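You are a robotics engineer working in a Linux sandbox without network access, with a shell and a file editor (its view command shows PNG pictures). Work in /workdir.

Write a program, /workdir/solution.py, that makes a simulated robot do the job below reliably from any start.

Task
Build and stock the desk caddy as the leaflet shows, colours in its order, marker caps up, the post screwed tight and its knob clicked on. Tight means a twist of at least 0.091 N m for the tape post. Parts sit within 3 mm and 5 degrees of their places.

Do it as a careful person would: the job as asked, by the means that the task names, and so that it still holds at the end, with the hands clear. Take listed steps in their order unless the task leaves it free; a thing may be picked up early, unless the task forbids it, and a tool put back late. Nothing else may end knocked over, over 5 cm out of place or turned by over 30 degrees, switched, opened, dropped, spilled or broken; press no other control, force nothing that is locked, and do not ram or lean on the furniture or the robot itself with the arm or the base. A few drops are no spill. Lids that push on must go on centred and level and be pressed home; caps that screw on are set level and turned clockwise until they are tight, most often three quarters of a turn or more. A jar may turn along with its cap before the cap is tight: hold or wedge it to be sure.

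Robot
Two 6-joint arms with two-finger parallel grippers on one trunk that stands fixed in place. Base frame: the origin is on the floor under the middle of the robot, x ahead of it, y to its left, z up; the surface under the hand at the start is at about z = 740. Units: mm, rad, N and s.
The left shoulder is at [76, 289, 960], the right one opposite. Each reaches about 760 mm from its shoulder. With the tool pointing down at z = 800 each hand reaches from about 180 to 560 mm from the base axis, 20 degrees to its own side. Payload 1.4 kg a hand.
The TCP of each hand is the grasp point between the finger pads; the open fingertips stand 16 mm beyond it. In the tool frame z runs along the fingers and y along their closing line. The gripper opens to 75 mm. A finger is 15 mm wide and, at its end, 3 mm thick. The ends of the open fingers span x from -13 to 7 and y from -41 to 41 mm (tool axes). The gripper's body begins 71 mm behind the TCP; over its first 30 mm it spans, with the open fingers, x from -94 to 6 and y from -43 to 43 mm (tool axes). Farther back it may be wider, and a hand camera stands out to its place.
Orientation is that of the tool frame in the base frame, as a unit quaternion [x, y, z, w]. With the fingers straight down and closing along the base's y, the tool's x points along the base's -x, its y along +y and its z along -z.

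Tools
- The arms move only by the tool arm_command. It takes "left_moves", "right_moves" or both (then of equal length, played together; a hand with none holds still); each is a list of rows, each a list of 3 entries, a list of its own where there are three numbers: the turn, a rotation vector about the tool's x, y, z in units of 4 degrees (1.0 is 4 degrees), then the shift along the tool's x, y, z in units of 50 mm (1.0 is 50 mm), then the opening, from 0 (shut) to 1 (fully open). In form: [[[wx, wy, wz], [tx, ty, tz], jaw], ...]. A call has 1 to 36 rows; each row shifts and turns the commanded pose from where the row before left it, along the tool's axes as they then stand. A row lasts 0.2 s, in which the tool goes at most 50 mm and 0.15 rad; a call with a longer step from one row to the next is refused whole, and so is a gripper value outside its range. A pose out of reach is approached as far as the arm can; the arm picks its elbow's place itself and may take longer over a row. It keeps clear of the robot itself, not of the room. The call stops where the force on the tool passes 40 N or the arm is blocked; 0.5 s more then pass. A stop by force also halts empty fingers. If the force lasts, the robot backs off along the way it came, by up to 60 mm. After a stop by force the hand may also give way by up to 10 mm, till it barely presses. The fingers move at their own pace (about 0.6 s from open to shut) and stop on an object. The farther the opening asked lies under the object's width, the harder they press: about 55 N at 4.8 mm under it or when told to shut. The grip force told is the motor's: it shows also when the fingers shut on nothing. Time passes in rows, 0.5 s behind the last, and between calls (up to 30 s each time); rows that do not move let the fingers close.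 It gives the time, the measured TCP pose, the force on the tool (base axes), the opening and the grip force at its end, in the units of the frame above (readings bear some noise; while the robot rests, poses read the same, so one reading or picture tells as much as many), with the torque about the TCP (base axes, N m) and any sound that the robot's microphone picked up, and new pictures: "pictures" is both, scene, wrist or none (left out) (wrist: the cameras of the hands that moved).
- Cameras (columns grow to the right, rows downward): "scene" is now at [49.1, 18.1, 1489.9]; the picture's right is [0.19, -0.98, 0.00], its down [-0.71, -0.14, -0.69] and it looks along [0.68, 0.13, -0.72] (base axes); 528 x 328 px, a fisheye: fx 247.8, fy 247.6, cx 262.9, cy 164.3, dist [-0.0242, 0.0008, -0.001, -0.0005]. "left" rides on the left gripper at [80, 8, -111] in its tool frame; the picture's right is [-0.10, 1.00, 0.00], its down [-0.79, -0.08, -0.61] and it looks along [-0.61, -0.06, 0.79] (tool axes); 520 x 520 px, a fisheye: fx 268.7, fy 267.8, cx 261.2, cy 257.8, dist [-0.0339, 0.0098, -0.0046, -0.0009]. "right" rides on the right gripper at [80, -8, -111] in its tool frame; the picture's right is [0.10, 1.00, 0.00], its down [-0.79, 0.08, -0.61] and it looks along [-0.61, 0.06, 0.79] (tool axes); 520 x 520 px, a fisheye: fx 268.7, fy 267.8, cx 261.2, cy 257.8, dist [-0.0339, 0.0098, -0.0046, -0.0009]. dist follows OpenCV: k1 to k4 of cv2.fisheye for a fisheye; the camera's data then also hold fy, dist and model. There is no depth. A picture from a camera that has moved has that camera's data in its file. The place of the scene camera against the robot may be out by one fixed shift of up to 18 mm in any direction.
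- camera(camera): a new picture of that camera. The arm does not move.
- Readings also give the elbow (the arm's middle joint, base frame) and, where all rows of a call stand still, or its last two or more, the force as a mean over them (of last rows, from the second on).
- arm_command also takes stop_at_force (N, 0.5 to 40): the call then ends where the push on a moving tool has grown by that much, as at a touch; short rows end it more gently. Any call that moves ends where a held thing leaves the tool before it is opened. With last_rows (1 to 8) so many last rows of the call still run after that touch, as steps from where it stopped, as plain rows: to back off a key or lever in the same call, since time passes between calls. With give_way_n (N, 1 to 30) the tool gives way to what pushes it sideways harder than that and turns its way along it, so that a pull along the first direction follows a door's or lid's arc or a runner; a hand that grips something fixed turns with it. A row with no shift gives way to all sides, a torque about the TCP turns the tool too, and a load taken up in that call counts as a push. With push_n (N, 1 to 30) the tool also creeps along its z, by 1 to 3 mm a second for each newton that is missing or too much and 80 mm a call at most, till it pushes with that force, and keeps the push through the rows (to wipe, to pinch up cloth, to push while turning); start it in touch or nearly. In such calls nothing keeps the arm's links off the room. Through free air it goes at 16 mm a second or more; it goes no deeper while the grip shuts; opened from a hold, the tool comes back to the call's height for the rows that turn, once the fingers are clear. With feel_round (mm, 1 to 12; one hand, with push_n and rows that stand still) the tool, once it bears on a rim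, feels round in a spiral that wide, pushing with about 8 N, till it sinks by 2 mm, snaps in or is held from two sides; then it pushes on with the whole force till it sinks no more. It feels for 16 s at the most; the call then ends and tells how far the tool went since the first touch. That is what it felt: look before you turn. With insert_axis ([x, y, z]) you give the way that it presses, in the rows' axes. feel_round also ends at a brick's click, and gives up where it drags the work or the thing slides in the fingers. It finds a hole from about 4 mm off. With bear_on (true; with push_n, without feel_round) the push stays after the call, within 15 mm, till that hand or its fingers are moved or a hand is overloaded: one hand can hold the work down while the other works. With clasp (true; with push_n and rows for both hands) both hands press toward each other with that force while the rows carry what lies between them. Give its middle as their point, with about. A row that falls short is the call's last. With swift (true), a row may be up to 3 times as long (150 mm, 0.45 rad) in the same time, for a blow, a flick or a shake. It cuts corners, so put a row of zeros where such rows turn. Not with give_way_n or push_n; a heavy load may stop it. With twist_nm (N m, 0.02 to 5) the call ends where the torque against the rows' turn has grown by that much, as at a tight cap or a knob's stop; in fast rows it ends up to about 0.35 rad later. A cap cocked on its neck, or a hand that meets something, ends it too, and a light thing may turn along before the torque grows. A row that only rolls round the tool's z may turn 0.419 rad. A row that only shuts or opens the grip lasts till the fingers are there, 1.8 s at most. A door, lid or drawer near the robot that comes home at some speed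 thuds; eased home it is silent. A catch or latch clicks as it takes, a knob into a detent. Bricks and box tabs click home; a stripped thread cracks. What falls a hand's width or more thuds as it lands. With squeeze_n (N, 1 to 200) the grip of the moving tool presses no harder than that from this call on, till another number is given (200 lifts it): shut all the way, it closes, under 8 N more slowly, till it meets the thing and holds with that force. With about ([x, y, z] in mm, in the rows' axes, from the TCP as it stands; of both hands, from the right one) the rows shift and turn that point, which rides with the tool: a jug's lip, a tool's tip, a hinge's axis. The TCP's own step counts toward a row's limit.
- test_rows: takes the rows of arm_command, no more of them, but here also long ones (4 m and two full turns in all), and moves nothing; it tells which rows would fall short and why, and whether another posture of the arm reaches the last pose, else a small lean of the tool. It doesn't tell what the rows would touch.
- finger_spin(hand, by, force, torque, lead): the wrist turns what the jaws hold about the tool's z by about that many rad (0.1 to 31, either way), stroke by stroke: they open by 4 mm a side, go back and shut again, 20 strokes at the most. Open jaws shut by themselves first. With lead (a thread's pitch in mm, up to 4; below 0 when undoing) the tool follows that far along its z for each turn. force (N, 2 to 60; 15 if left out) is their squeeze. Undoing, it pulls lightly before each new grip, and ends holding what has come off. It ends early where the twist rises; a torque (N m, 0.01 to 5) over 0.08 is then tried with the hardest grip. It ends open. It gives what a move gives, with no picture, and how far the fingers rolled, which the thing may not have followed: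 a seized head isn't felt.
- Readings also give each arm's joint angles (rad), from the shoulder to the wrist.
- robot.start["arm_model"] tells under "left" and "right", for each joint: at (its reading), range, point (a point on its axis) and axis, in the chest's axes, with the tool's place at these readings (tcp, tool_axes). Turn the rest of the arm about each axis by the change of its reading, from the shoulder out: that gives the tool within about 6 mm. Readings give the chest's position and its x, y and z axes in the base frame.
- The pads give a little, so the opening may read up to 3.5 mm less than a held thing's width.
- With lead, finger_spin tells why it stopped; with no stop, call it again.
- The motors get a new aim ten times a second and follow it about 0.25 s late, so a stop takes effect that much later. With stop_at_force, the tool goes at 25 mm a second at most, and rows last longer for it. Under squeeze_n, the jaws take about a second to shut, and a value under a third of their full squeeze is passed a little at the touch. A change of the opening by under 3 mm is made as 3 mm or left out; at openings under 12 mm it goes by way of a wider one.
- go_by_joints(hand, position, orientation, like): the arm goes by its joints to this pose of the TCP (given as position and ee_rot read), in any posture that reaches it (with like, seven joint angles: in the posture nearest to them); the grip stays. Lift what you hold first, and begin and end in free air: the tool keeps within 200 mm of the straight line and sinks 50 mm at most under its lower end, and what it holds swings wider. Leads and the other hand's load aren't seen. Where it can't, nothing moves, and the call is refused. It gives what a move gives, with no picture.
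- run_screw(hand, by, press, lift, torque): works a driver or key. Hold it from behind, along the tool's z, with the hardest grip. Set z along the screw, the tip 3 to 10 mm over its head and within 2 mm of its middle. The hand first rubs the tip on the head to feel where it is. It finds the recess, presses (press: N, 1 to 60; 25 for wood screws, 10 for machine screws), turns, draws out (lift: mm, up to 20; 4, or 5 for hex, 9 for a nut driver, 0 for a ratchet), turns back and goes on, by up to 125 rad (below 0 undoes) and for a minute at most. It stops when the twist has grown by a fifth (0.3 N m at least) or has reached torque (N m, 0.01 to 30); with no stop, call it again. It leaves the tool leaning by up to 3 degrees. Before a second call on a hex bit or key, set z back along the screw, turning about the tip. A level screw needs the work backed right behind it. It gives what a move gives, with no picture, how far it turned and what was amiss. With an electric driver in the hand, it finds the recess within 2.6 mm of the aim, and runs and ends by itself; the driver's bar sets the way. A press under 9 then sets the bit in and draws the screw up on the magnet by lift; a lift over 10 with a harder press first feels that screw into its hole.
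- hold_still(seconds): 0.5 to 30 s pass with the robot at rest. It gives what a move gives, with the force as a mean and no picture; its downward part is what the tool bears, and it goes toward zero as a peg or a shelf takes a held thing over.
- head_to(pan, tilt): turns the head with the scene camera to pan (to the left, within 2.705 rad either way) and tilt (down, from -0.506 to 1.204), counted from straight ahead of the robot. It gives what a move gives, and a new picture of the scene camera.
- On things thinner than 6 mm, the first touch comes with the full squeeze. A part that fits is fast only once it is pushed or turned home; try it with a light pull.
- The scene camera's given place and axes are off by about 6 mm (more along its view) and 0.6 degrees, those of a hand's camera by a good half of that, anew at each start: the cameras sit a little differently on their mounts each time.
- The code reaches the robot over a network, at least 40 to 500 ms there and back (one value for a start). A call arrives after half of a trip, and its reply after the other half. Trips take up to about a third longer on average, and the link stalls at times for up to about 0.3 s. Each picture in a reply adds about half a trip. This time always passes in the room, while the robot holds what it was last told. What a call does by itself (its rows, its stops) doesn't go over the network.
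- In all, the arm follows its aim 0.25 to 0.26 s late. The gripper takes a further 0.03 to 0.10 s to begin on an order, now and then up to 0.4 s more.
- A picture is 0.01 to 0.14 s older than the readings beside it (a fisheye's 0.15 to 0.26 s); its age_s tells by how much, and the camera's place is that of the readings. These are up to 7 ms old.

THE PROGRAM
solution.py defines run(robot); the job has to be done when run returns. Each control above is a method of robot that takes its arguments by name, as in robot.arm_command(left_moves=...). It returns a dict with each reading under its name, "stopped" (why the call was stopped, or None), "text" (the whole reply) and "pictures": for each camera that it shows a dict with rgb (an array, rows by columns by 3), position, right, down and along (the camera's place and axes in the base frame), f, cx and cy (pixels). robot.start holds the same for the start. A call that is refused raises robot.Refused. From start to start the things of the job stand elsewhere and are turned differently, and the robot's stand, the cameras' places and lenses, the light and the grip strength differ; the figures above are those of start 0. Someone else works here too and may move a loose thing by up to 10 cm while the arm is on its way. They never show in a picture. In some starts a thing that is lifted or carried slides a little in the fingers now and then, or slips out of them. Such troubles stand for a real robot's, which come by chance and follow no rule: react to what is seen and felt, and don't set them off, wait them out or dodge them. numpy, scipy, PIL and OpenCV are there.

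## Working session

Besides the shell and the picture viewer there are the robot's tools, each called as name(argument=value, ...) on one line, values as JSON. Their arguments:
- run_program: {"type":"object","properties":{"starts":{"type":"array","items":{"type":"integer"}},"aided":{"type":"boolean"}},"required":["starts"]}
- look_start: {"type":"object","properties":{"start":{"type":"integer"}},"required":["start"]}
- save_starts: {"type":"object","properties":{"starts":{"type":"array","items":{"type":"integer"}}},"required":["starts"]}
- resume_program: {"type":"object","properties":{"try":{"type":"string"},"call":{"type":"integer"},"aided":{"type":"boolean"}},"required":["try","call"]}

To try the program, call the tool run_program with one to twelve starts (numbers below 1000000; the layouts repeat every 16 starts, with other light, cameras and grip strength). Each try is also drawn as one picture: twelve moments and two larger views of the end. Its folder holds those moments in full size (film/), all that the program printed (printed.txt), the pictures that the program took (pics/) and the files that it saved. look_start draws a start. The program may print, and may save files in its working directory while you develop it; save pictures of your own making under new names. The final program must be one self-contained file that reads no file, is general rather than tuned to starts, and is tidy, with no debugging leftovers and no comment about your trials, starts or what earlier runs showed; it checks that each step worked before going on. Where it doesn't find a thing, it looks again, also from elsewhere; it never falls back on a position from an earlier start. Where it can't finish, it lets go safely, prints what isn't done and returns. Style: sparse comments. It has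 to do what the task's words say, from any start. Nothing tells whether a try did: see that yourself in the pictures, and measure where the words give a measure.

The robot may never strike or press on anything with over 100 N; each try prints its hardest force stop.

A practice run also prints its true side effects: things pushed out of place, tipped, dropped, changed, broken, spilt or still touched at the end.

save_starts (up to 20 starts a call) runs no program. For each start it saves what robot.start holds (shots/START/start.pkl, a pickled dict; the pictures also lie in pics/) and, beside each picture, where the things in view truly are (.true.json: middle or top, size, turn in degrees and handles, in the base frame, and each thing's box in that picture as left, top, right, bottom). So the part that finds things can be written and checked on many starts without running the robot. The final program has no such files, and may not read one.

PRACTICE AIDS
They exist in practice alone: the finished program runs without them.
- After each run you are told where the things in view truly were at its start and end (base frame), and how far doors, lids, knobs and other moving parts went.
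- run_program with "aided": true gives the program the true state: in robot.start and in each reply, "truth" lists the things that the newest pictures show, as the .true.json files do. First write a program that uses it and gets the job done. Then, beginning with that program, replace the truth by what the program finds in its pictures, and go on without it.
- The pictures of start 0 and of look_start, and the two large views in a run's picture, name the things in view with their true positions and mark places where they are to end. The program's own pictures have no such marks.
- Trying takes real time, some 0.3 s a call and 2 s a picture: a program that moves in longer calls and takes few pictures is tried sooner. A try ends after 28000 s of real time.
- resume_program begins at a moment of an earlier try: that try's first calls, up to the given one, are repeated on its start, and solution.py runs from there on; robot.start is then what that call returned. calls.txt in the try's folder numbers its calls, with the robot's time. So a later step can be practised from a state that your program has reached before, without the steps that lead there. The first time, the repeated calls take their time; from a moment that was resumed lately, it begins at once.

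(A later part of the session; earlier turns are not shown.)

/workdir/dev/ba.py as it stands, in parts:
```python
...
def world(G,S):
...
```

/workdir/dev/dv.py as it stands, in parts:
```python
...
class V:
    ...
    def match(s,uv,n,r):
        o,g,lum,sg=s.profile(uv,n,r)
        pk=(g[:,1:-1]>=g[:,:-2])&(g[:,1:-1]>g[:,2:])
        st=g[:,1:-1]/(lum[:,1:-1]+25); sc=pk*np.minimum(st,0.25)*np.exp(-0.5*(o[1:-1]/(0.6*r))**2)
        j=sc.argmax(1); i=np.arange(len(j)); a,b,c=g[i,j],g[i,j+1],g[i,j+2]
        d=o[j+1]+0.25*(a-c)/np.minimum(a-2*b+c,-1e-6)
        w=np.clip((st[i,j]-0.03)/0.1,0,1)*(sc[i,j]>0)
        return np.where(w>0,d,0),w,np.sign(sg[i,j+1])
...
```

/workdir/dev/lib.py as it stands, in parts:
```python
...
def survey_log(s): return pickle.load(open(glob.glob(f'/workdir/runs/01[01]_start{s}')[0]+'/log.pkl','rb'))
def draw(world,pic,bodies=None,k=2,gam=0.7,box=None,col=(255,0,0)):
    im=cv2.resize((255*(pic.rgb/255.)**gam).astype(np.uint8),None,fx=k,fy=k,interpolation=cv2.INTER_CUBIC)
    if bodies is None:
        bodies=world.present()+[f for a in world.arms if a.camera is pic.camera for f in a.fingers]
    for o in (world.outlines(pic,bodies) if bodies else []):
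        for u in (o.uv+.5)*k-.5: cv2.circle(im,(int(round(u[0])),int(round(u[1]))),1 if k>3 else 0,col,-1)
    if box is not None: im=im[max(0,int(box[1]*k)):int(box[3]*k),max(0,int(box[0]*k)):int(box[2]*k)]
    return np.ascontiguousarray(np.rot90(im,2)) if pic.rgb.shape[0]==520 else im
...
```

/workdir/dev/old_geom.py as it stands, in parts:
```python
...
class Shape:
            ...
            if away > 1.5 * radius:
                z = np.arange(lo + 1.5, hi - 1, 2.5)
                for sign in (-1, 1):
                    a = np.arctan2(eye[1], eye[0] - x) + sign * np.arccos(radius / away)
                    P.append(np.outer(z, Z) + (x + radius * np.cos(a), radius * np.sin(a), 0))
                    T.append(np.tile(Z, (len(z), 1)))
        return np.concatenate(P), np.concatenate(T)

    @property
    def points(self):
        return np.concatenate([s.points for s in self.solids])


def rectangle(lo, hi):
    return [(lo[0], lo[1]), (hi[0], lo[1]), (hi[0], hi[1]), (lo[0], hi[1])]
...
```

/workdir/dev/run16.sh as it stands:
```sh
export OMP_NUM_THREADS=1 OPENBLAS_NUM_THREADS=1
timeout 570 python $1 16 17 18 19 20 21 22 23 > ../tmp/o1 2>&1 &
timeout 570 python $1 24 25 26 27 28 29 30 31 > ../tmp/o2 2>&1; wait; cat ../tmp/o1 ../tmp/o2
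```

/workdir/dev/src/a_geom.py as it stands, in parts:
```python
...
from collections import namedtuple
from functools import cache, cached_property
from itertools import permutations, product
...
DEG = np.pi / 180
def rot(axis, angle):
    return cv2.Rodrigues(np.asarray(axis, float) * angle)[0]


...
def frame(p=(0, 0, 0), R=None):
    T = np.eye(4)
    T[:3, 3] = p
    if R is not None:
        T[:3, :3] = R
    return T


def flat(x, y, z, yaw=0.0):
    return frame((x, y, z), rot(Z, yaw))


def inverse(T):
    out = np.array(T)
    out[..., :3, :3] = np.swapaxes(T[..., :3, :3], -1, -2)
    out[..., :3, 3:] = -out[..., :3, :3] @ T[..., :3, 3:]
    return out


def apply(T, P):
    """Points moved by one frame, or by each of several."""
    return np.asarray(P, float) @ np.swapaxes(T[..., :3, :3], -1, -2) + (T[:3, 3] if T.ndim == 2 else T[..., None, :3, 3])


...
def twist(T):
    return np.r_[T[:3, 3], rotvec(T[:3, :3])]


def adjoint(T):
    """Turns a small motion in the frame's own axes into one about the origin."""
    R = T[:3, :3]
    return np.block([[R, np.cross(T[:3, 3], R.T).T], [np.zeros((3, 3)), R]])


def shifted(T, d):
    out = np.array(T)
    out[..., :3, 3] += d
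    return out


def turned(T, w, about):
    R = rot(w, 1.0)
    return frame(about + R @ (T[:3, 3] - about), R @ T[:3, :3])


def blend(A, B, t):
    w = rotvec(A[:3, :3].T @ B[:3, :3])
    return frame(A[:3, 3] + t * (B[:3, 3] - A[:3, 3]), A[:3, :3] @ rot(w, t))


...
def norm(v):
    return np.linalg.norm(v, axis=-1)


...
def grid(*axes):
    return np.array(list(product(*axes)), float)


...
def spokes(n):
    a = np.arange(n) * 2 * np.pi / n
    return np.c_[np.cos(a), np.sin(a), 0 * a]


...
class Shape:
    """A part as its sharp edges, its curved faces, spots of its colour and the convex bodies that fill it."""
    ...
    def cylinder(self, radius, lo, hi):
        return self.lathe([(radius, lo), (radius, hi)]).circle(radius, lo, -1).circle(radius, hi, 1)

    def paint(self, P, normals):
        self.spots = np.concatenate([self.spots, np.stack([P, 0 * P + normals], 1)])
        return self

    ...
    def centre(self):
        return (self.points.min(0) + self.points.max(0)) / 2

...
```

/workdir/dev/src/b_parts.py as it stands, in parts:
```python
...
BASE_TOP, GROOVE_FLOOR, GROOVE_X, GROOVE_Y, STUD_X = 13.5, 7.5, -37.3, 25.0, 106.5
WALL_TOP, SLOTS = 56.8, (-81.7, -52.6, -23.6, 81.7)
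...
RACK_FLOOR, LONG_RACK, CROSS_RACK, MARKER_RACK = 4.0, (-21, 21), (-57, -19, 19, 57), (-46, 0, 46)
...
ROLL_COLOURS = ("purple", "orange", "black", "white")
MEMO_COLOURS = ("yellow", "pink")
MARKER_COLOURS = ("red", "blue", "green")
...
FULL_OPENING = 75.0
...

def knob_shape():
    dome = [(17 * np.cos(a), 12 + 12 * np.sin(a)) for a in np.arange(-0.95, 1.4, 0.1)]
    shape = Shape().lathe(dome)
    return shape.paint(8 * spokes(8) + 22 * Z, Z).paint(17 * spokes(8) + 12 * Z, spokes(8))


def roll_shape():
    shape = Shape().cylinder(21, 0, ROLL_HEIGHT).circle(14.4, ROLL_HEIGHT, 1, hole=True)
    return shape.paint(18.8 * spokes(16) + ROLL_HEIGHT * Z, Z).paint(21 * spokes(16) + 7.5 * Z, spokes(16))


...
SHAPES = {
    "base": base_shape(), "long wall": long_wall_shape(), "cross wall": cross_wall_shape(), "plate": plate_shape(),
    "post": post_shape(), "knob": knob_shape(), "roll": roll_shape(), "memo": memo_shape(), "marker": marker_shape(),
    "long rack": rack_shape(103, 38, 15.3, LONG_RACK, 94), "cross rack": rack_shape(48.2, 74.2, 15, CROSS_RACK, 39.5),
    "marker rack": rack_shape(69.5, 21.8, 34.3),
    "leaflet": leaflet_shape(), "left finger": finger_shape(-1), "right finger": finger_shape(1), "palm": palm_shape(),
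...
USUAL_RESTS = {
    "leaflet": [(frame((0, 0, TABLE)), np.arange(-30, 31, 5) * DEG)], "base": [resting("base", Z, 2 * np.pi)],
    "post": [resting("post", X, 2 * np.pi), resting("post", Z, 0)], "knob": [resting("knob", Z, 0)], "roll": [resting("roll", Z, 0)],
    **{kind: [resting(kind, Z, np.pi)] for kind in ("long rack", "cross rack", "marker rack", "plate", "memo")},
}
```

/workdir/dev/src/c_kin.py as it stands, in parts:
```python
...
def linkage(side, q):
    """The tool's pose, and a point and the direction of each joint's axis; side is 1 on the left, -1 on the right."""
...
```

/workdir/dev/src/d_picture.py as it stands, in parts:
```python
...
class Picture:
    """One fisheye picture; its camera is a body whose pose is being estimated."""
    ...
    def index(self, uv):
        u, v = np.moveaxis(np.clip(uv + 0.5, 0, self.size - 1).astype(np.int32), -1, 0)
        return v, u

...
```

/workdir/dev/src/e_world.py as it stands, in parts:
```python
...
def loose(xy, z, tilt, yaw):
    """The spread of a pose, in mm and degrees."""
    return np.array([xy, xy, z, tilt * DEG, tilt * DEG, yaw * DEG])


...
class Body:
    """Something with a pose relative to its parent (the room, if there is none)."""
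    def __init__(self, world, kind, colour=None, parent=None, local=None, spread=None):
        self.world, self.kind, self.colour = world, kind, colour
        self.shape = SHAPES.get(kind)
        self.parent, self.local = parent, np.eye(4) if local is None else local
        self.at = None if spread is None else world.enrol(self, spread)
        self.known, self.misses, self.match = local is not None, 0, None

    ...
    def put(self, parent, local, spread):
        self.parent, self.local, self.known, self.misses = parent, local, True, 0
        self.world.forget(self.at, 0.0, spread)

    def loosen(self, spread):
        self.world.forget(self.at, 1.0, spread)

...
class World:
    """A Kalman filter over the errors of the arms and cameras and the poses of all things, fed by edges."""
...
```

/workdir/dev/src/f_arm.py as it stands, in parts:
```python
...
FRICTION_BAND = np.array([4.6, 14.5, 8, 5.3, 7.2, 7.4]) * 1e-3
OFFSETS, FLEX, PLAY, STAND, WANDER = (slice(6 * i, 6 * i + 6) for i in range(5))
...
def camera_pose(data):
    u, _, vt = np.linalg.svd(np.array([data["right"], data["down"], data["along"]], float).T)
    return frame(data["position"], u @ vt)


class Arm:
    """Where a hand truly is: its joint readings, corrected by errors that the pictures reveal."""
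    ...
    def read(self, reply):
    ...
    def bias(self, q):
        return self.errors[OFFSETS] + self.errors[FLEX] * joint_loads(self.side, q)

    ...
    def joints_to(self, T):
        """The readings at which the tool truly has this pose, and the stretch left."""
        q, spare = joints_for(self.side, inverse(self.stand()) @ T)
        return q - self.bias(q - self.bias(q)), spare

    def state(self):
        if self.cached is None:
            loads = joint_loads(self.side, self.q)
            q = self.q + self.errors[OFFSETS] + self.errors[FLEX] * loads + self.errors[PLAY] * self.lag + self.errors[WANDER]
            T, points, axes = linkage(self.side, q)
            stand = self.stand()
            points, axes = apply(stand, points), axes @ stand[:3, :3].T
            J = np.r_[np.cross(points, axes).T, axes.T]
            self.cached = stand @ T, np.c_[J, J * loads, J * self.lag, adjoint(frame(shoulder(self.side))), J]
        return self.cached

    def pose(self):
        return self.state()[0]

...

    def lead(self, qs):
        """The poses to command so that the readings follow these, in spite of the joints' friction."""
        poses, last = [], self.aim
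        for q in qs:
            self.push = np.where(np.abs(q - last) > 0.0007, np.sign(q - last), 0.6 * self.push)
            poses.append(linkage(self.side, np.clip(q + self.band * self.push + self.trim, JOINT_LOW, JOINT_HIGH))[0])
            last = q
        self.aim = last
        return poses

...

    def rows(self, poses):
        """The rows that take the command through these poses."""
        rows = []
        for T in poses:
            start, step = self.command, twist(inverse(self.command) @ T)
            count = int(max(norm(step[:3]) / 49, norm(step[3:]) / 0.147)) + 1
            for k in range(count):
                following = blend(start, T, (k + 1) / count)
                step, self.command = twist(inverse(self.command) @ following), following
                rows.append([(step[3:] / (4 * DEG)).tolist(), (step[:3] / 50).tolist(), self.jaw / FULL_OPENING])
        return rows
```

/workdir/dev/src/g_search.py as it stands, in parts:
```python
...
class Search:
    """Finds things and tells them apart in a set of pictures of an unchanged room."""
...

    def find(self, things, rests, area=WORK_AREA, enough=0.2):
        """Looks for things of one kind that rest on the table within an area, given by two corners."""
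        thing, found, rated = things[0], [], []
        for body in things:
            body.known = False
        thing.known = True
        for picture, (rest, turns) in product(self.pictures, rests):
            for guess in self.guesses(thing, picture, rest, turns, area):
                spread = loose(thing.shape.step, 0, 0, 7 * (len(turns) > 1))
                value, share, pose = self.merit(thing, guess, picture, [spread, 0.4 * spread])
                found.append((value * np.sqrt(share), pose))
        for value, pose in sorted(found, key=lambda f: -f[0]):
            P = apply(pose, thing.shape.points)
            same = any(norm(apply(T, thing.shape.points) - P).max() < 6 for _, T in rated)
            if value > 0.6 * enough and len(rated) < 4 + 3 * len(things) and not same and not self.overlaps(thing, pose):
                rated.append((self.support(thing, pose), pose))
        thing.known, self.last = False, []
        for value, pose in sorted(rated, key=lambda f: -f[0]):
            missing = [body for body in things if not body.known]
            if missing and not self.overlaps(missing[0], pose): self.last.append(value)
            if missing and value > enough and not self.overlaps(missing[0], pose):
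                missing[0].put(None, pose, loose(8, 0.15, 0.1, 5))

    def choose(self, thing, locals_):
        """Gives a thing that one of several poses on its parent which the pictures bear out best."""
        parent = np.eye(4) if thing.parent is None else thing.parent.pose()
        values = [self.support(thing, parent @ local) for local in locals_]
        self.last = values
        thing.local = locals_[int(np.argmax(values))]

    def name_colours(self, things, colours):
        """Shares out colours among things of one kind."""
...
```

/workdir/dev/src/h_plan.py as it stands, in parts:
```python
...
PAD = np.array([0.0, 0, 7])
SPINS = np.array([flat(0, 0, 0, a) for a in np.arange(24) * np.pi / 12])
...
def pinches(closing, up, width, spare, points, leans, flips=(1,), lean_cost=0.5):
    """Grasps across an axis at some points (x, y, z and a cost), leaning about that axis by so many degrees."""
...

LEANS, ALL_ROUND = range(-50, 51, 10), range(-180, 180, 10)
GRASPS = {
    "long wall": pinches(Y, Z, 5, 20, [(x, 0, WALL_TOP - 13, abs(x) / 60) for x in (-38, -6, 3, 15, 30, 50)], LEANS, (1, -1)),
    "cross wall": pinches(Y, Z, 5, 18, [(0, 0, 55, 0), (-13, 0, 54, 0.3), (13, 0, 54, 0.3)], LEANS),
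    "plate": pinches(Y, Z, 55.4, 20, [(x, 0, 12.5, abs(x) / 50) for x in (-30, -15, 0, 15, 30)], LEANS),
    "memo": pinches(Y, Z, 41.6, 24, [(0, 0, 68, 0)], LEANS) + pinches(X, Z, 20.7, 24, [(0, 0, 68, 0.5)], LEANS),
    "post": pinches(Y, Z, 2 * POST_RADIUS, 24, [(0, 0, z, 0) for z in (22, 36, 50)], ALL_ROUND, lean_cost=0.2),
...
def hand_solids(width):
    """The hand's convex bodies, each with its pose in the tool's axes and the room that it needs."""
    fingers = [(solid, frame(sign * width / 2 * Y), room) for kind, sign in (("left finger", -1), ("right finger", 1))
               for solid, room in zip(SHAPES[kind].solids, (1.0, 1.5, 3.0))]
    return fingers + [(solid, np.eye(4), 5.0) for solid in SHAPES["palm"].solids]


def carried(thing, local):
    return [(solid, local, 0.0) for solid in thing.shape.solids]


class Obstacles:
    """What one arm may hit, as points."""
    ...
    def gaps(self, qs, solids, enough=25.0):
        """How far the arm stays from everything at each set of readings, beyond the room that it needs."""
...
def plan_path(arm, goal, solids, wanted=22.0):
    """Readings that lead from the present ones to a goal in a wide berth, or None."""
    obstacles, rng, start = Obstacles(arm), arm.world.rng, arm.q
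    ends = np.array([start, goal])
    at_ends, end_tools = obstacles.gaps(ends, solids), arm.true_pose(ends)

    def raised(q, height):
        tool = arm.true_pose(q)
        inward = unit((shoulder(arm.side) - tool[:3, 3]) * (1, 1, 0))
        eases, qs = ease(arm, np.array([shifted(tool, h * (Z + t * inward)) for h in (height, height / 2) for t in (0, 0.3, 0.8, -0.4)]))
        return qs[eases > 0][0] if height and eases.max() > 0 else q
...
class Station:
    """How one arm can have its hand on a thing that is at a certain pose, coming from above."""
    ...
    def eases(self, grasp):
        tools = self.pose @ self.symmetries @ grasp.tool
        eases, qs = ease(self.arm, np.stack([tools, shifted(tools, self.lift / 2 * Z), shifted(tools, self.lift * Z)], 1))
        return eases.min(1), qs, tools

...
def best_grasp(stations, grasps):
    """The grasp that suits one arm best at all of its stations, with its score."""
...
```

```bash
cd /workdir/dev; cat > t5.py <<'E'
from lib import *
def load(s):
    L=survey_log(s); start=L[-1][2]; w=World(); arms=[Arm(w,h,start) for h in ('left','right')]
    for a in arms: a.read(L[1][2])
    for k,c,kn,p,l in pickle.load(open(f'../tmp/lay{s%16}.pkl','rb')): w.add(k,c,None if p is None else w.things[p],l if kn else None)
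    return w,arms
def steps(w):
    of=lambda k,c=None:[t for t in w.things if t.kind==k and c in (None,t.colour)]
    base=of('base')[0]; px=GROOVE_X+(SLOTS[2]+SLOTS[3])/2
    out=[(of('long wall'),frame((GROOVE_X,y,GROOVE_FLOOR))) for y in sorted((25,-25),key=lambda y:-apply(base.pose(),(0,y,0))[0])]
    out+=[(of('cross wall'),flat(GROOVE_X+x,0,BASE_TOP,np.pi/2)) for x in SLOTS]
    out+=[(of('plate'),frame((px,0,58))),(of('post'),frame((STUD_X,0,BASE_TOP)))]
    out+=[(of('roll',c),frame((STUD_X,0,BASE_TOP+15*i))) for i,c in enumerate(ROLL_COLOURS)]
    out+=[(of('knob'),frame((STUD_X,0,BASE_TOP+POST_LENGTH)))]
    out+=[(of('memo',c),frame((GROOVE_X+(SLOTS[i]+SLOTS[i+1])/2,0,BASE_TOP))) for i,c in enumerate(MEMO_COLOURS)]
    out+=[(of('marker',c),frame((px+x,0,BASE_TOP))) for x,c in zip(HOLES,MARKER_COLOURS)]
    return base,out
if __name__=='__main__':
  for s in map(int,sys.argv[1:]):
    w,arms=load(s); base,S=steps(w); q=[]; t0=time.time()
    for things,local in S:
        goal=base.pose()@local; best=(-np.inf,None,None,None); things=[t for t in things if t.parent is not base]
        for t in things:
            for a in arms:
                sc,g=best_grasp([Station(a,t,t.pose(),45),Station(a,t,goal,45,12)],GRASPS[t.kind])
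                if sc>best[0]: best=(sc,g,a,t)
        sc,g,a,t=best
        if g is None:
            t=things[0]; f=lambda pose,sp:''.join(a.name[0] for a in arms if best_grasp([Station(a,t,pose,45,sp)],GRASPS[t.kind])[1])
            q.append('%s[%s>%s]'%(t.kind[:2].upper(),f(t.pose(),None),f(goal,12)))
        else: q.append('%s%s%.1f/%d'%(t.kind[:2],a.name[0].upper(),sc,np.degrees(np.arccos(-g.tool[2,2]))))
        t.parent,t.local=base,local
    print(s%16,base.pose()[:2,3].round(),'%.0fs'%(time.time()-t0),*q,flush=True)
E
sh run16.sh t5.py
```

```text
0 [426. -29.] 7s loL1.7/10 loL1.8/0 crL1.9/0 crL1.9/0 crL1.8/10 crL1.6/29 plL1.7/19 PO[r>lr] roR1.8/19 roR1.7/19 roR1.9/0 RO[>lr] KN[>lr] meR1.6/29 meL1.8/0 maR1.7/19 maR1.8/10 maR1.8/10
1 [476.  -1.] 5s loL1.7/19 loL1.8/10 crL1.7/19 crL1.7/19 crL1.7/19 crL1.4/40 plL1.5/19 PO[r>lr] roR1.7/19 roR1.9/0 roR1.9/0 roR1.9/0 KN[>lr] meL1.8/10 meL1.7/19 maR1.6/29 maR1.6/29 maR1.6/29
2 [ 415. -140.] 6s loR1.8/0 loR1.8/0 crL1.8/10 crL1.7/19 crL1.6/29 crR1.4/40 plR1.8/10 PO[r>lr] roR1.2/19 roR1.9/0 roR1.9/0 roR1.9/0 KN[>lr] meL1.3/19 meL1.6/19 maR1.9/0 maR1.9/0 maR1.9/0
3 [537.  80.] 4s loR0.3/50 loL1.3/19 crL1.7/19 crL1.7/19 crL1.7/19 crL1.6/29 plL0.1/29 poR1.6/59 roR1.7/29 roR1.8/19 roR1.7/29 roR1.7/29 KN[>lr] ME[l>] ME[l>] maR1.2/50 maR1.3/50 maR1.5/40
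4 [474.  18.] 4s loL1.7/19 loL1.8/10 crL1.8/10 crL1.8/10 crL1.8/10 crL1.5/29 plL1.7/19 poR1.4/59 RO[>lr] roR1.8/19 roR1.8/10 roR1.5/40 KN[>lr] meL1.4/40 meL1.8/10 maR1.6/29 maR1.6/29 maR1.6/29
5 [503.  42.] 5s loL1.5/29 loL1.8/10 crL1.6/29 crL1.6/29 crL1.6/29 crL1.6/29 plL1.6/29 PO[lr>lr] roR1.6/29 roR1.7/29 roR1.8/19 roR1.8/19 KN[>lr] meL1.8/10 meL1.8/10 maR1.5/40 maR1.5/40 maR1.6/29
6 [494.  93.] 4s loL1.7/10 loL1.8/0 crL1.9/0 crL1.8/10 crL1.8/10 crL1.7/19 plL1.8/10 poR1.6/59 roR1.7/29 roR1.7/29 RO[>lr] roR1.7/29 KN[>lr] meL1.9/0 ME[l>l] maR1.3/50 maR1.5/40 maR1.5/40
7 [537. -75.] 5s loL0.6/50 loR1.5/29 crL1.6/29 crL1.5/29 crL1.4/40 crL-0.1/50 PL[>lr] PO[>lr] roR1.7/29 roR1.8/19 roR1.8/19 roR1.8/19 KN[>r] meL1.4/40 ME[lr>lr] maR1.6/29 maR1.6/29 maR1.6/29
8 [428. -31.] 6s loR1.7/19 loL1.8/0 crL1.9/0 crL1.8/10 crL1.8/10 crL1.6/29 plL1.4/19 PO[>lr] roR1.7/19 roR1.9/0 roR1.9/0 roR1.3/40 KN[>lr] meL1.9/0 meL1.8/10 maR1.7/19 maR1.7/19 maR1.8/10
9 [511. 111.] 3s loL1.7/19 loL1.8/0 crL1.7/19 crL1.6/29 crL1.6/29 crL1.6/29 plL1.7/19 poR1.6/59 roR1.7/29 roR1.7/29 roL1.7/29 roR1.7/29 KN[>lr] meL1.9/0 meL1.8/10 maR1.3/50 maR1.3/50 maR1.4/40
10 [443.  46.] 6s loL1.0/19 loL0.9/19 crL1.6/29 crL1.7/19 crL1.7/19 crL1.8/10 plL1.8/10 PO[r>lr] roL1.5/40 roL1.9/0 roR1.5/40 roL1.9/0 KN[>lr] meR1.8/0 meL1.6/19 maR1.7/19 maR1.6/29 maR1.6/29
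11 [531. -20.] 4s loR0.9/50 loL1.4/40 crL1.7/19 crL1.6/29 crL1.6/29 crL1.2/40 plL0.8/19 poR1.1/59 roR1.7/19 roR1.8/19 roR1.8/19 roR1.8/19 KN[>lr] meL1.6/29 meL1.4/29 maR1.5/40 maR1.5/29 maR1.6/29
12 [477. 123.] 4s loL1.8/0 loL1.8/0 crL1.8/10 crL1.7/19 crL1.6/29 crL1.4/40 plL1.8/10 poR1.0/50 roR1.7/19 roL1.9/0 roR1.8/19 roR1.8/19 KN[>lr] meL1.9/0 meL1.9/0 maR1.3/50 maR1.3/40 maR1.5/40
13 [479. -26.] 6s loR1.4/40 loR1.7/19 crL1.8/10 crL1.7/19 crL1.7/19 crL1.4/40 plL1.4/40 PO[r>lr] roR1.7/29 roR1.9/0 roR1.9/0 roR1.9/0 KN[>lr] meL1.7/19 meL1.6/19 maR1.6/29 maR1.6/29 maR1.7/19
14 [467.  94.] 4s loL1.8/0 loL1.8/0 crL1.8/10 crL1.8/10 crL1.8/10 crL1.8/10 plL1.9/0 poL1.6/50 roR1.7/29 roR1.9/0 roR1.9/0 roR1.9/0 KN[>lr] meL1.9/0 meL1.9/0 maR1.3/40 maR1.5/40 maR1.6/29
15 [425.  73.] 5s loL1.8/0 loL1.8/0 crL1.9/0 crL1.9/0 crL1.9/0 crL1.8/10 plL1.9/0 poR1.4/59 roR1.2/19 roR1.8/10 roR1.9/0 roR1.9/0 KN[>lr] meL1.9/0 meL1.6/10 maR1.6/29 maR1.6/29 maR1.6/29
```

```bash
cd /workdir/dev; cat > t6.py <<'E'
from t5 import *
names=['ftip','froot','fbase']*2+['palm','motor','cam','stalk','tail']
for s,kind,col in ((16,'roll','white'),(20,'roll','purple'),(22,'roll','black'),(23,'plate',None),(23,'post',None),(24,'post',None)):
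    w,arms=load(s); t=[t for t in w.things if t.kind==kind and col in (None,t.colour)][0]
    mr=[x for x in w.things if x.kind=='marker rack'][0]; lf=w.things[0]
    print('L',s%16,kind,t.centre().round(),'yaw',round(np.degrees(np.arctan2(*t.pose()[1::-1,2 if kind=='post' else 0]))),'rack',mr.centre()[:2].round(),'leaflet',lf.pose()[:2,3].round())
    G={'roll':pinches(Y,Z,42,14,[(0,0,11.5,0)],range(-70,71,5)),'plate':pinches(Y,Z,55.4,14,[(x,0,12.5,0) for x in (-40,-20,0,20,40)],range(-70,71,5)),'post':pinches(Y,Z,25.6,14,[(0,0,z,0) for z in (10,22,36,50,58)],range(-180,180,5))}[kind]
    for a in arms:
        st=Station(a,t,t.pose(),20); res=[]; emax=-9
        for g in G:
            e,qs,tools=st.eases(g); sol=hand_solids(g.opening)
            ok=np.flatnonzero((e>-0.15)&(tools[:,2,2]<-0.2)&(np.abs(tools[:,2,1])<0.15)); emax=max(emax,e[(tools[:,2,2]<-0.6)].max(initial=-9))
            for i in ok: res.append((st.obstacles.gaps(qs[i,:1],sol,10)[0],e[i],g,qs[i,:1],sol,tools[i]))
        res.sort(key=lambda r:-r[0]); print('  ',a.name,len(res),'emax %.1f'%emax)
        for gap,e,g,q,sol,T in res[:2]:
            each=[st.obstacles.gaps(q,[x],10)[0] for x in sol]
            print('     gap %.1f ease %.2f lean %d'%(gap,e,np.degrees(np.arccos(-T[2,2]))),'z',T[:3,2].round(2),'x',T[:3,0].round(2),names[int(np.argmin(each))],'balls %.0f'%st.obstacles.gaps(q,[],10)[0])
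E
python t6.py
```

```text
L 0 roll [ 570. -336.  748.] yaw 0 rack [ 502. -321.] leaflet [549. -48.]
   left 0 emax -3.1
   right 248 emax 1.0
     gap 1.5 ease -0.03 lean 0 z [ 0.  0. -1.] x [-0.26  0.97  0.  ] ftip balls 6
     gap 1.5 ease 0.33 lean 0 z [ 0.  0. -1.] x [0. 1. 0.] ftip balls 5
L 4 roll [ 722. -228.  748.] yaw 0 rack [ 506. -222.] leaflet [580.  47.]
   left 0 emax -4.0
   right 32 emax 0.8
     gap 0.6 ease 0.21 lean 45 z [ 0.71  0.   -0.71] x [-0.71  0.   -0.71] ftip balls 10
     gap -2.7 ease 0.18 lean 45 z [ 0.68  0.18 -0.71] x [-0.68 -0.18 -0.71] cam balls 10
L 6 roll [ 659. -219.  748.] yaw 0 rack [ 537. -177.] leaflet [580.  52.]
   left 0 emax -2.9
   right 66 emax 1.0
     gap 0.6 ease 0.26 lean 45 z [ 0.35  0.61 -0.71] x [-0.35 -0.61 -0.71] ftip balls 10
     gap 0.6 ease 1.00 lean 45 z [ 0.5   0.5  -0.71] x [-0.5  -0.5  -0.71] ftip balls 3
L 7 plate [636. 334. 748.] yaw 91 rack [ 535. -316.] leaflet [621. -40.]
   left 0 emax -1.7
   right 0 emax -5.2
L 7 post [ 636. -451.  753.] yaw -40 rack [ 535. -316.] leaflet [621. -40.]
   left 0 emax -5.9
   right 51 emax 1.0
     gap -12.5 ease 0.44 lean 24 z [ 0.33 -0.27 -0.91] x [-0.7   0.58 -0.42] stalk balls -2
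     gap -12.7 ease 0.74 lean 29 z [ 0.39 -0.32 -0.87] x [-0.67  0.55 -0.5 ] stalk balls -8
L 8 post [ 605. -235.  753.] yaw 91 rack [ 435. -264.] leaflet [541.  18.]
   left 0 emax -0.5
   right 0 emax 1.0
```

```bash
cd /workdir/dev
python - <<'E'
p='src/f_arm.py'; s=open(p).read()
a=s.index('    def lead(self, qs):'); b=s.index('    def rows(')
s=s[:a]+'''    def angles(self):
        """The readings, corrected by the joints' present play."""
        return self.q + self.errors[PLAY] * self.lag + self.errors[WANDER]

    def lead(self, qs):
        """The poses to command so that the joints go through these angles, in spite of their play and friction."""
        poses, last = [], self.angles()
        for q in qs:
            self.push = np.where(np.abs(q - last) > 0.0007, np.sign(q - last), 0.6 * self.push)
            self.aim, last = q - self.errors[PLAY] * np.where(np.abs(self.push) == 1, self.push, self.lag) - self.errors[WANDER], q
            poses.append(linkage(self.side, np.clip(self.aim + self.band * self.push + self.trim, JOINT_LOW, JOINT_HIGH))[0])
        return poses

    def learn(self):
        """Adapts the allowance for friction to where a free move has ended."""
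        miss = np.clip(self.aim - self.q, -0.01, 0.01) * (np.abs(self.push) == 1)
        self.band = np.clip(self.band + 0.04 * miss * self.push, 0.5 * FRICTION_BAND, 2 * FRICTION_BAND)
        self.trim += 0.04 * miss

'''+s[b:]
s=s.replace("            q = self.q + self.errors[OFFSETS] + self.errors[FLEX] * loads + self.errors[PLAY] * self.lag + self.errors[WANDER]\n            T, points, axes = linkage(self.side, q)","            T, points, axes = linkage(self.side, self.angles() + self.bias(self.q))")
s=s.replace('"""The readings at which the tool truly has this pose, and the stretch left."""','"""The angles at which the tool truly has this pose, and the stretch left."""')
open(p,'w').write(s)
p='src/h_plan.py'; s=open(p).read()
s=s.replace("Obstacles(arm), arm.world.rng, arm.q","Obstacles(arm), arm.world.rng, arm.angles()")
s=s.replace("LEANS, ALL_ROUND = range(-50, 51, 10), range(-180, 180, 10)","LEANS, ALL_ROUND = [*range(-50, 51, 10), -45, 45], range(-180, 180, 10)")
s=s.replace("pinches(X, Z, 20.7, 24, [(0, 0, 68, 0.5)], LEANS)","pinches(X, Z, 20.7, 24, [(0, 0, 68, 0.3), (0, 0, 76, 0.6)], LEANS)")
open(p,'w').write(s)
p='src/e_world.py'; s=open(p).read()
s=s.replace("        self.shape = SHAPES.get(kind)\n","")
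s=s.replace('''    def pose(self):
        return self.local if''','''    @property
    def shape(self):
        return SHAPES[self.kind]

    def pose(self):
        return self.local if''')
open(p,'w').write(s)
p='src/b_parts.py'; s=open(p).read()
a=s.index('def knob_shape'); b=s.index('def roll_shape')
s=s[:a]+'''def knob_shape():
    shape = Shape().cylinder(16, 0, 16)
    return shape.paint(9 * spokes(8) + 16 * Z, Z).paint(16 * spokes(8) + 8 * Z, spokes(8))


'''+s[b:]
open(p,'w').write(s)
E
cat > src/i_rig.py <<'E'
# ---------------------------------------------------------------- the robot

HEAD_TILT = 1.05


class Trouble(Exception):
    """A step has not worked; it may be tried again."""


def tool_pose(side, place, yaw=0.0, lean=0.0, roll=0.0):
    """A pose of the left hand, or its mirror image for the right: turned, leaning forward and rolled by so many degrees."""
    return frame(np.multiply(place, (1, side, 1)), rot(Z, side * yaw * DEG) @ rot(Y, -lean * DEG) @ rot(X, -side * roll * DEG) @ DOWN)


ASIDE = ((190, 500, 1010), 50)


class Rig:
    """Moves the arms and takes pictures, keeping the estimate up to date."""

    def __init__(self, robot):
        self.robot, self.world = robot, World()
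        self.arms = [Arm(self.world, name, robot.start) for name in ("left", "right")]
        self.head, self.synced = None, set()

    def call(self, tool, **arguments):
        reply = getattr(self.robot, tool)(**arguments)
        for arm in self.arms:
            arm.read(reply)
        return reply

    def other(self, arm):
        return self.arms[arm is self.arms[0]]

    def look(self, arm=None):
        """Takes in a picture of a hand's camera, or of the head's."""
        if arm is None and self.head is None:
            data = self.call("head_to", pan=0, tilt=HEAD_TILT)["pictures"]["scene"]
            self.head = Body(self.world, "camera", None, None, camera_pose(data), loose(11, 11, 0.6, 0.6))
        name = arm.name if arm else "scene"
        picture = Picture(self.call("camera", camera=name)["pictures"][name], arm.camera if arm else self.head)
        self.world.look(picture)
        show(self, picture)  #D
        return picture

    def sync(self, arm):
        """Makes the commanded pose known again; the hand has to be in free air."""
        if arm not in self.synced:
            here = linkage(arm.side, np.clip(arm.q, JOINT_LOW + 0.01, JOINT_HIGH - 0.01))[0]
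            try:
                self.call("go_by_joints", hand=arm.name, position=here[:3, 3].tolist(),
                          orientation=Rotation.from_matrix(here[:3, :3]).as_quat().tolist())
                arm.command = here
                self.synced.add(arm)
            except self.robot.Refused as e:
                note("sync refused", e)  #D
                pass

    def play(self, arm, rows, **options):
        """Runs rows; False if the robot has stopped them."""
        for i in range(0, len(rows), 36):
            reply = self.call("arm_command", **{arm.name + "_moves": rows[i:i + 36]}, **options)
            if reply["stopped"]:
                note("STOPPED", reply["stopped"])  #D
                arm.command = linkage(arm.side, arm.q)[0]
                self.synced.discard(arm)
                return False
        return True

    def follow(self, arm, qs, free=True):
        """Takes the joints through a series of angles, one row each."""
        done = self.play(arm, arm.rows(arm.lead(qs)) + arm.rows([arm.command]))
        if done and free:
            arm.learn()
        return done

    def trace(self, arm, tools, free=True):
        return self.follow(arm, arm.joints_to(np.array(tools))[0], free)

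    def line(self, arm, tool, stride=12.0, free=True):
        """Moves the tool straight to a pose."""
        start = arm.pose()
        step = twist(inverse(start) @ tool)
        count = int(max(norm(step[:3]), 250 * norm(step[3:])) / stride) + 1
        return self.trace(arm, [blend(start, tool, t) for t in np.append(np.arange(1, count) / count, (1 - 0.3 / count, 1))], free)

    def bodies(self, arm):
        """The convex bodies that go with a hand as it moves."""
        load = carried(arm.held, arm.held.local) if arm.held else []
        return hand_solids(arm.width if arm.held else max(arm.width, arm.jaw)) + load

    def travel(self, arm, tool):
        """Takes the tool to a pose, round everything in the way."""
        self.sync(arm)
        goal, other = arm.joints_to(tool)[0], self.other(arm)
        path = plan_path(arm, goal, self.bodies(arm))
        if path is None and not self.is_aside(other):
            self.step_aside(other)
            path = plan_path(arm, goal, self.bodies(arm))
        if path is None:
            raise Trouble(f"no free way for the {arm.name} hand")
        if not self.follow(arm, np.r_[path[:-1], [0.25 * np.r_[[arm.angles()], path][-2] + 0.75 * goal, goal]]):
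            raise Trouble(f"the {arm.name} hand was stopped on its way")

    def is_aside(self, arm):
        return norm(arm.pose()[:3, 3] - tool_pose(arm.side, *ASIDE)[:3, 3]) < 40

    def step_aside(self, arm):
        if not self.is_aside(arm):
            self.sync(arm)
            path = plan_path(arm, arm.joints_to(tool_pose(arm.side, *ASIDE))[0], self.bodies(arm))
            if path is None or not self.follow(arm, path):
                raise Trouble(f"the {arm.name} hand can't get out of the way")

    def set_jaw(self, arm, opening, squeeze=200):
        arm.jaw = float(opening)
        self.play(arm, arm.rows([arm.command] * (5 if squeeze < 200 else 2)), squeeze_n=squeeze)

    def relax(self, arm):
        """Takes the command back to where the hand is, so that it presses on nothing."""
        arm.push = np.zeros(6)
        self.play(arm, arm.rows([linkage(arm.side, arm.q + arm.trim)[0]]))
E
cat > src/j_job.py <<'E'
# ---------------------------------------------------------------- the job

SURVEY = (((340, 430, 960), 10, 0, 0), ((470, 400, 960), -15, 22, 10), ((440, 170, 990), 15, 20, -10), ((330, 170, 950), -35, 0, 0))
LANDMARKS = ("leaflet", "base", "long rack", "cross rack", "marker rack", "plate")
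PLATE_X, PLATE_Z = GROOVE_X + (SLOTS[2] + SLOTS[3]) / 2, GROOVE_FLOOR + WALL_TOP - 6.3
SQUEEZE = {"long wall": 200, "cross wall": 200, "plate": 30, "post": 200, "knob": 200, "roll": 15, "memo": 15, "marker": 20}
IN_RACK = loose(0.5, 0.1, 0.5, 0.3)


def circling(count, radius, per_turn=8):
    """Offsets that go round, with a radius (or two) that may change from the first to the last."""
    a = np.arange(count) * 2 * np.pi / per_turn
    return np.c_[np.cos(a), np.sin(a)] * np.reshape(radius, (-1, 1))


class Job(Rig):
    def __init__(self, robot):
        super().__init__(robot)
        add = self.world.add
        for kind, colour in (("leaflet", "white"), ("base", "wood"), ("plate", "wood"), ("post", "wood"), ("knob", "teal"),
                             *[("memo", MEMO_COLOURS)] * 2, *[("roll", ROLL_COLOURS + ("grey",))] * 4):
            add(kind, colour)
        for rack, kind, colour, places in (("long rack", "long wall", "teal", grid([0], LONG_RACK, [RACK_FLOOR])),
                                           ("cross rack", "cross wall", "cream", grid([0], CROSS_RACK, [RACK_FLOOR])),
                                           ("marker rack", "marker", MARKER_COLOURS, grid(MARKER_RACK, [0], [RACK_FLOOR]))):
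            rack = add(rack, "grey")
            for place in places:
                add(kind, colour, rack, frame(place), IN_RACK)
        self.base = self.things("base")[0]

    def things(self, kind, colour=None):
        return [thing for thing in self.world.things if thing.kind == kind and colour in (None, thing.colour)]

    # -------- finding out where everything is

    def survey(self):
        for arm in self.arms:
            self.step_aside(arm)
        pictures = [self.look()]
        search = Search(self.world, pictures)
        for kind in LANDMARKS:
            search.find(self.things(kind), USUAL_RESTS[kind])
        self.world.look(pictures[0])
        for arm in self.arms:
            for view in SURVEY:
                self.travel(arm, tool_pose(arm.side, *view))
                pictures.append(self.look(arm))
            self.step_aside(arm)
        search = Search(self.world, pictures)
        for kind in LANDMARKS + ("memo", "knob", "post", "roll"):
            if not all(thing.known for thing in self.things(kind)):
                search.find(self.things(kind), USUAL_RESTS[kind])
        for wall in self.things("long wall"):
            search.choose(wall, [wall.local, wall.local @ SPINS[12]])
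        for kind, colours in (("roll", ROLL_COLOURS), ("memo", MEMO_COLOURS), ("marker", MARKER_COLOURS)):
            search.name_colours([thing for thing in self.things(kind) if thing.known], colours)

    # -------- taking and letting go

    def pick(self, arm, thing, grasp, lift=40.0):
        reach = Station(arm, thing, thing.pose(), lift).reach(grasp)
        thing.local = thing.local @ reach.symmetry
        self.step_aside(self.other(arm))
        arm.jaw = grasp.opening
        self.travel(arm, shifted(reach.tool, lift * Z))
        for height, spread in ((12, loose(4, 0.5, 0, 3)), (0, loose(0.7, 0.3, 0, 0.3))):
            thing.root().loosen(spread)
            self.look(arm)
            note("  pick look", thing, thing.match)  #D
            if not (thing.match and thing.match.fits):
                raise Trouble(f"the {thing} is not where it was")
            self.line(arm, shifted(thing.pose() @ grasp.tool, height * Z), 8)
        note("  at grasp", twist(inverse(thing.pose() @ grasp.tool) @ arm.pose()) / loose(1, 1, 1, 1))  #D
        self.set_jaw(arm, 0, SQUEEZE[thing.kind])
        note("  width", arm.width, "grip", arm.grip)  #D
        if not -4.2 < arm.width - grasp.width < 2.5:
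            raise Trouble(f"the {thing} is not in the grip")
        local = inverse(arm.pose()) @ thing.pose()
        across = grasp.tool[:3, 1]
        pad = apply(local, apply(grasp.tool, PAD))
        local = shifted(turned(local, np.cross(local[:3, :3] @ across, Y), pad), -pad[1] * Y)
        thing.root().loosen(loose(2, 0, 0, 1.5))
        thing.put(arm, local, np.zeros(6))
        arm.held = thing
        self.loosen_grip(arm, 1.5)
        self.line(arm, shifted(arm.pose(), lift * Z), 8)
        self.look(arm)
        note("  held", thing.match, "width", arm.width, twist(thing.local @ grasp.tool) / loose(1, 1, 1, 1))  #D

    def loosen_grip(self, arm, scale):
        """Allows for a held thing having slid and turned between the pads."""
        thing = arm.held
        root = adjoint(frame(PAD - thing.local[:3, 3])) * scale * (1, 0.15, 1, 0.25 * DEG, 1.5 * DEG, 0.25 * DEG)
        self.world.covariance[thing.at, thing.at] += root @ root.T

    def offset(self, thing, seat):
        """The pose of a thing in the axes of its seat on the base."""
        return inverse(self.base.pose() @ seat) @ thing.pose()

    def guide(self, arm, seat, offsets, free=False):
        """Moves the held thing through poses that are given in the axes of its seat."""
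        return self.trace(arm, self.base.pose() @ seat @ np.array(offsets) @ inverse(arm.held.local), free)

    def approach(self, arm, seat, offset):
        """Brings the held thing to a pose over its seat, by sight."""
        thing = arm.held
        self.travel(arm, self.base.pose() @ seat @ shifted(offset, 22 * Z) @ inverse(thing.local))
        for spread in (loose(4, 0.5, 0, 3), loose(0.5, 0.3, 0.05, 0.2)):
            self.base.loosen(spread)
            self.loosen_grip(arm, spread[0] / 4)
            self.look(arm)
            note("  approach", thing.match, self.base.match, twist(inverse(offset) @ self.offset(thing, seat)) / loose(1, 1, 1, 1))  #D
            self.line(arm, self.base.pose() @ seat @ offset @ inverse(thing.local), 6)
        note("  ready", twist(inverse(offset) @ self.offset(thing, seat)) / loose(1, 1, 1, 1))  #D

    def release(self, arm, seat, spare=12.0, lift=45.0):
        thing = arm.held
        self.relax(arm)
        self.set_jaw(arm, min(FULL_OPENING, arm.width + 2 + spare))
        thing.put(self.base, seat, loose(1, 1.5, 1, 1))
        self.base.loosen(loose(2, 0, 0, 1))
        arm.held = None
        self.line(arm, shifted(arm.pose(), lift * Z), 8)
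        self.look(arm)
        note("  released", thing.match, twist(self.offset(thing, seat)) / loose(1, 1, 1, 1))  #D

    def report(self, arm, seat, tag):  #D
        note("  " + tag, twist(self.offset(arm.held, seat)) / loose(1, 1, 1, 1), "force", arm.force)  #D

    def fetch(self, things, seat):
        options = [(*best_grasp([Station(arm, thing, thing.pose(), 40), Station(arm, thing, self.base.pose() @ seat, 45, 12)], GRASPS[thing.kind]), arm, thing)
                   for thing in things if thing.parent is not self.base for arm in self.arms]
        score, grasp, arm, thing = max(options, key=lambda option: option[0])
        note("fetch", thing, arm.name, score, grasp and np.degrees(np.arccos(-grasp.tool[2, 2])))  #D
        self.pick(arm, thing, grasp)
        return arm, seat @ Station(arm, thing, self.base.pose() @ seat, 45, 12).reach(grasp).symmetry

    def long_wall(self, y):
        arm, seat = self.fetch(self.things("long wall"), frame((GROOVE_X, y, GROOVE_FLOOR)))
        depth = BASE_TOP - GROOVE_FLOOR
        end = -np.sign(apply(inverse(arm.held.local), arm.camera.local[:3, 3])[0])

        def cornered(inward, aside, height, tilt):
            return shifted(turned(np.eye(4), end * tilt * DEG * Y, 93.5 * end * X), (-end * inward, aside, height))
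        self.approach(arm, seat, cornered(5, 0, depth + 4, 3.5))
        self.guide(arm, seat, [cornered(5, aside, height, 3.5) for height, aside in zip(np.linspace(depth + 3, -1, 20), 1.5 * np.sin(np.arange(20) * np.pi / 3))] + [cornered(5, 0, -1, 3.5)])
        self.report(arm, seat, "corner")  #D
        self.guide(arm, seat, [cornered(inward, 0, 0, 3.5) for inward in np.linspace(4, -2.5, 6)]
                   + [cornered(-2.5 + 2.5 * t, 0.8 * np.sin(8 * np.pi * t), -3 * t, 3.5 * (1 - t)) for t in np.linspace(0, 1, 25)])
        self.report(arm, seat, "level")  #D
        self.base.loosen(loose(3, 0, 0, 1.5))
        self.loosen_grip(arm, 1.5)
        self.look(arm)
        self.report(arm, seat, "seen")  #D
        self.release(arm, seat)

    def lower(self, arm, seat, entries, radius=1.5, press=4.0):
        """Lowers the held thing into its seat, circling at the heights where it has to find its way."""
        self.approach(arm, seat, frame((entries[0] + 4) * Z))
        height = entries[0] + 4
        for entry in entries:
            heights = np.r_[np.arange(height, entry + 2, -4), np.linspace(entry + 2, entry - 6, 17)]
            offsets = np.r_[np.zeros((len(heights) - 17, 2)), circling(17, radius * np.sin(np.linspace(0.3, np.pi, 17)))]
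            self.guide(arm, seat, [frame((*xy, z)) for xy, z in zip(offsets, heights)])
            self.report(arm, seat, f"entry {entry}")  #D
            height = entry - 6
        self.guide(arm, seat, [frame(z * Z) for z in np.append(np.arange(height, -press, -4), -press)])
        self.report(arm, seat, "down")  #D
        self.base.loosen(loose(3, 0, 0, 1.5))
        self.loosen_grip(arm, 1.5)
        self.look(arm)
        self.report(arm, seat, "seen")  #D

    def simple(self, things, seat, entries):
        arm, seat = self.fetch(things, seat)
        self.lower(arm, seat, entries)
        self.release(arm, seat)

    def steps(self):
        return [self.survey] + [partial(self.long_wall, y) for y in (GROOVE_Y, -GROOVE_Y)] + [
            partial(self.simple, self.things("cross wall"), flat(GROOVE_X + x, 0, BASE_TOP, np.pi / 2), (50.8, 25.6)) for x in SLOTS] + [
            partial(self.simple, self.things("plate"), frame((PLATE_X, 0, PLATE_Z)), (21.3, 12))]
E
sed -i 's/from functools import cache, cached_property/from functools import cache, cached_property, partial/' src/a_geom.py
sed -i 's/area=WORK_AREA, enough=0.2/area=WORK_AREA, enough=0.15/' src/g_search.py
cat >> lib.py <<'E'
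# ---- dev harness
LOG={'f':None,'n':0,'calls':0}
def note(*a):
    if LOG['f']: print('[%d]'%LOG['calls'],*[fmt(x) for x in a],file=LOG['f'],flush=True)
def fmt(x):
    if isinstance(x,Match): return '<e%.2f c%.2f s%.2f n%d%s>'%(x.edges,x.colour,x.share,x.count,'' if x.fits else ' NO')
    if isinstance(x,(float,np.floating)): return '%.2f'%x
    if isinstance(x,np.ndarray): return '('+' '.join('%.1f'%v for v in x.ravel())+')'
    return x
def show(job,pic):
    if LOG['f']:
        cv2.imwrite('ov/%04d.jpg'%LOG['calls'],draw(job.world,pic,k=2)[...,::-1],[cv2.IMWRITE_JPEG_QUALITY,92])
class Counted:
    def __init__(s,robot): s.r=robot; s.start=robot.start; s.Refused=robot.Refused; s.last=robot.start
    def __getattr__(s,n):
        def f(**k):
            LOG['calls']+=1; s.last=getattr(s.r,n)(**k); return s.last
        return f
def checkpoint(job,tag):
    r,job.robot=job.robot,None; pickle.dump((LOG['calls'],tag,job),open('ck_%04d.pkl'%LOG['calls'],'wb')); job.robot=r; note('=== checkpoint',tag)
def begin(robot,ck=None):
    LOG['f']=open('log.txt','w'); LOG['calls']=0; os.makedirs('ov',exist_ok=True); robot=Counted(robot)
    if ck is None: return Job(robot),0
    LOG['calls'],tag,job=pickle.load(open(ck,'rb')); job.robot=robot; return job,tag
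E
cat > ../solution.py <<'E'
import sys; sys.path.insert(0,'/workdir/dev')
from lib import *
def run(robot):
    job,first=begin(robot)
    for i,step in list(enumerate(job.steps()))[first:]:
        step(); checkpoint(job,i+1)
E
git add -A >/dev/null; git commit -qm "planner, rig" ; echo ok
```

```text
okbash: git: command not found
bash: git: command not found
```

run_program(starts=[14])

```text
start 14: the program crashed; ended at 10 s after 6 calls; force stops 0; side effects: none; picture: runs/013_start14/film.png
truly, at the start (base frame, mm): caddy base middle [464.0, 97.0, 753.0], turned -101.0 degrees; long caddy wall middle [298.0, 74.0, 772.0], turned -85.0 degrees; long caddy wall middle [340.0, 77.0, 772.0], turned -85.0 degrees; caddy cross wall middle [519.0, 412.0, 777.0], turned -38.0 degrees; caddy cross wall middle [496.0, 382.0, 777.0], turned -38.0 degrees; caddy cross wall middle [473.0, 353.0, 777.0], turned -38.0 degrees; caddy cross wall middle [449.0, 323.0, 777.0], turned -38.0 degrees; marker plate middle [329.0, 405.0, 748.0], turned -171.0 degrees; red felt marker middle [496.0, -200.0, 805.0], turned -101.0 degrees; blue felt marker middle [513.0, -110.0, 805.0], turned -101.0 degrees; green felt marker middle [504.0, -155.0, 805.0], turned -101.0 degrees; yellow memo block middle [339.0, 230.0, 779.0], turned 161.0 degrees; pink memo block middle [255.0, 282.0, 779.0], turned 170.0 degrees; purple tape roll middle [345.0, -190.0, 747.0], turned 10.0 degrees; orange tape roll middle [413.0, -197.0, 747.0], turned -175.0 degrees; black tape roll middle [397.0, -118.0, 747.0], turned 152.0 degrees
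truly, at the end (base frame, mm): caddy base middle [464.0, 97.0, 753.0], turned -101.0 degrees; long caddy wall middle [298.0, 74.0, 772.0], turned -85.0 degrees; long caddy wall middle [340.0, 77.0, 772.0], turned -85.0 degrees; caddy cross wall middle [519.0, 412.0, 777.0], turned -38.0 degrees; caddy cross wall middle [496.0, 382.0, 777.0], turned -38.0 degrees; caddy cross wall middle [473.0, 353.0, 777.0], turned -38.0 degrees; caddy cross wall middle [449.0, 323.0, 777.0], turned -38.0 degrees; marker plate middle [329.0, 405.0, 748.0], turned -171.0 degrees; red felt marker middle [496.0, -200.0, 805.0], turned -101.0 degrees; blue felt marker middle [513.0, -110.0, 805.0], turned -101.0 degrees; green felt marker middle [504.0, -155.0, 805.0], turned -101.0 degrees; yellow memo block middle [339.0, 230.0, 779.0], turned 161.0 degrees; pink memo block middle [255.0, 282.0, 779.0], turned 170.0 degrees; purple tape roll middle [345.0, -190.0, 747.0], turned 10.0 degrees; orange tape roll middle [413.0, -197.0, 747.0], turned -175.0 degrees; black tape roll middle [397.0, -118.0, 747.0], turned 152.0 degrees
Traceback (most recent call last):
  File "solution.py", line 6, in run
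    step(); checkpoint(job,i+1)
    ~~~~^^
  File "/workdir/dev/src/j_job.py", line 39, in survey
    pictures = [self.look()]
                ~~~~~~~~~^^
  File "/workdir/dev/src/i_rig.py", line 41, in look
    picture = Picture(self.call("camera", camera=name)["pictures"][name], arm.camera if arm else self.head)
                      ~~~~~~~~~^^^^^^^^^^^^^^^^^^^^^^^
  File "/workdir/dev/src/i_rig.py", line 29, in call
    arm.read(reply)
    ~~~~~~~~^^^^^^^
  File "/workdir/dev/src/f_arm.py", line 40, in read
    q = joints_for(self.side, read_pose(reply, self.name))[0]
                              ~~~~~~~~~^^^^^^^^^^^^^^^^^^
  File "/workdir/dev/src/f_arm.py", line 11, in read_pose
    return frame(reply[name + "_position"], Rotation.from_quat(reply[name + "_ee_rot"]).as_matrix())
                 ~~~~~^^^^^^^^^^^^^^^^^^^^
KeyError: 'left_position'
```

```bash
cd /workdir/dev; python - <<'E'
p='src/i_rig.py'; s=open(p).read()
a=s.index('        if arm is None and self.head is None:'); b=s.index('        self.world.look(picture)')
s=s[:a]+'''        if arm:
            reply = self.call("arm_command", **{arm.name + "_moves": arm.rows([arm.command])}, pictures="wrist")
            picture = Picture(reply["pictures"][arm.name], arm.camera)
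        else:
            data = self.call("head_to", pan=0, tilt=HEAD_TILT)["pictures"]["scene"]
            self.head = self.head or Body(self.world, "camera", None, None, camera_pose(data), loose(11, 11, 0.6, 0.6))
            picture = Picture(data, self.head)
'''+s[b:]
open(p,'w').write(s)
E
```

```text
(no output)
```

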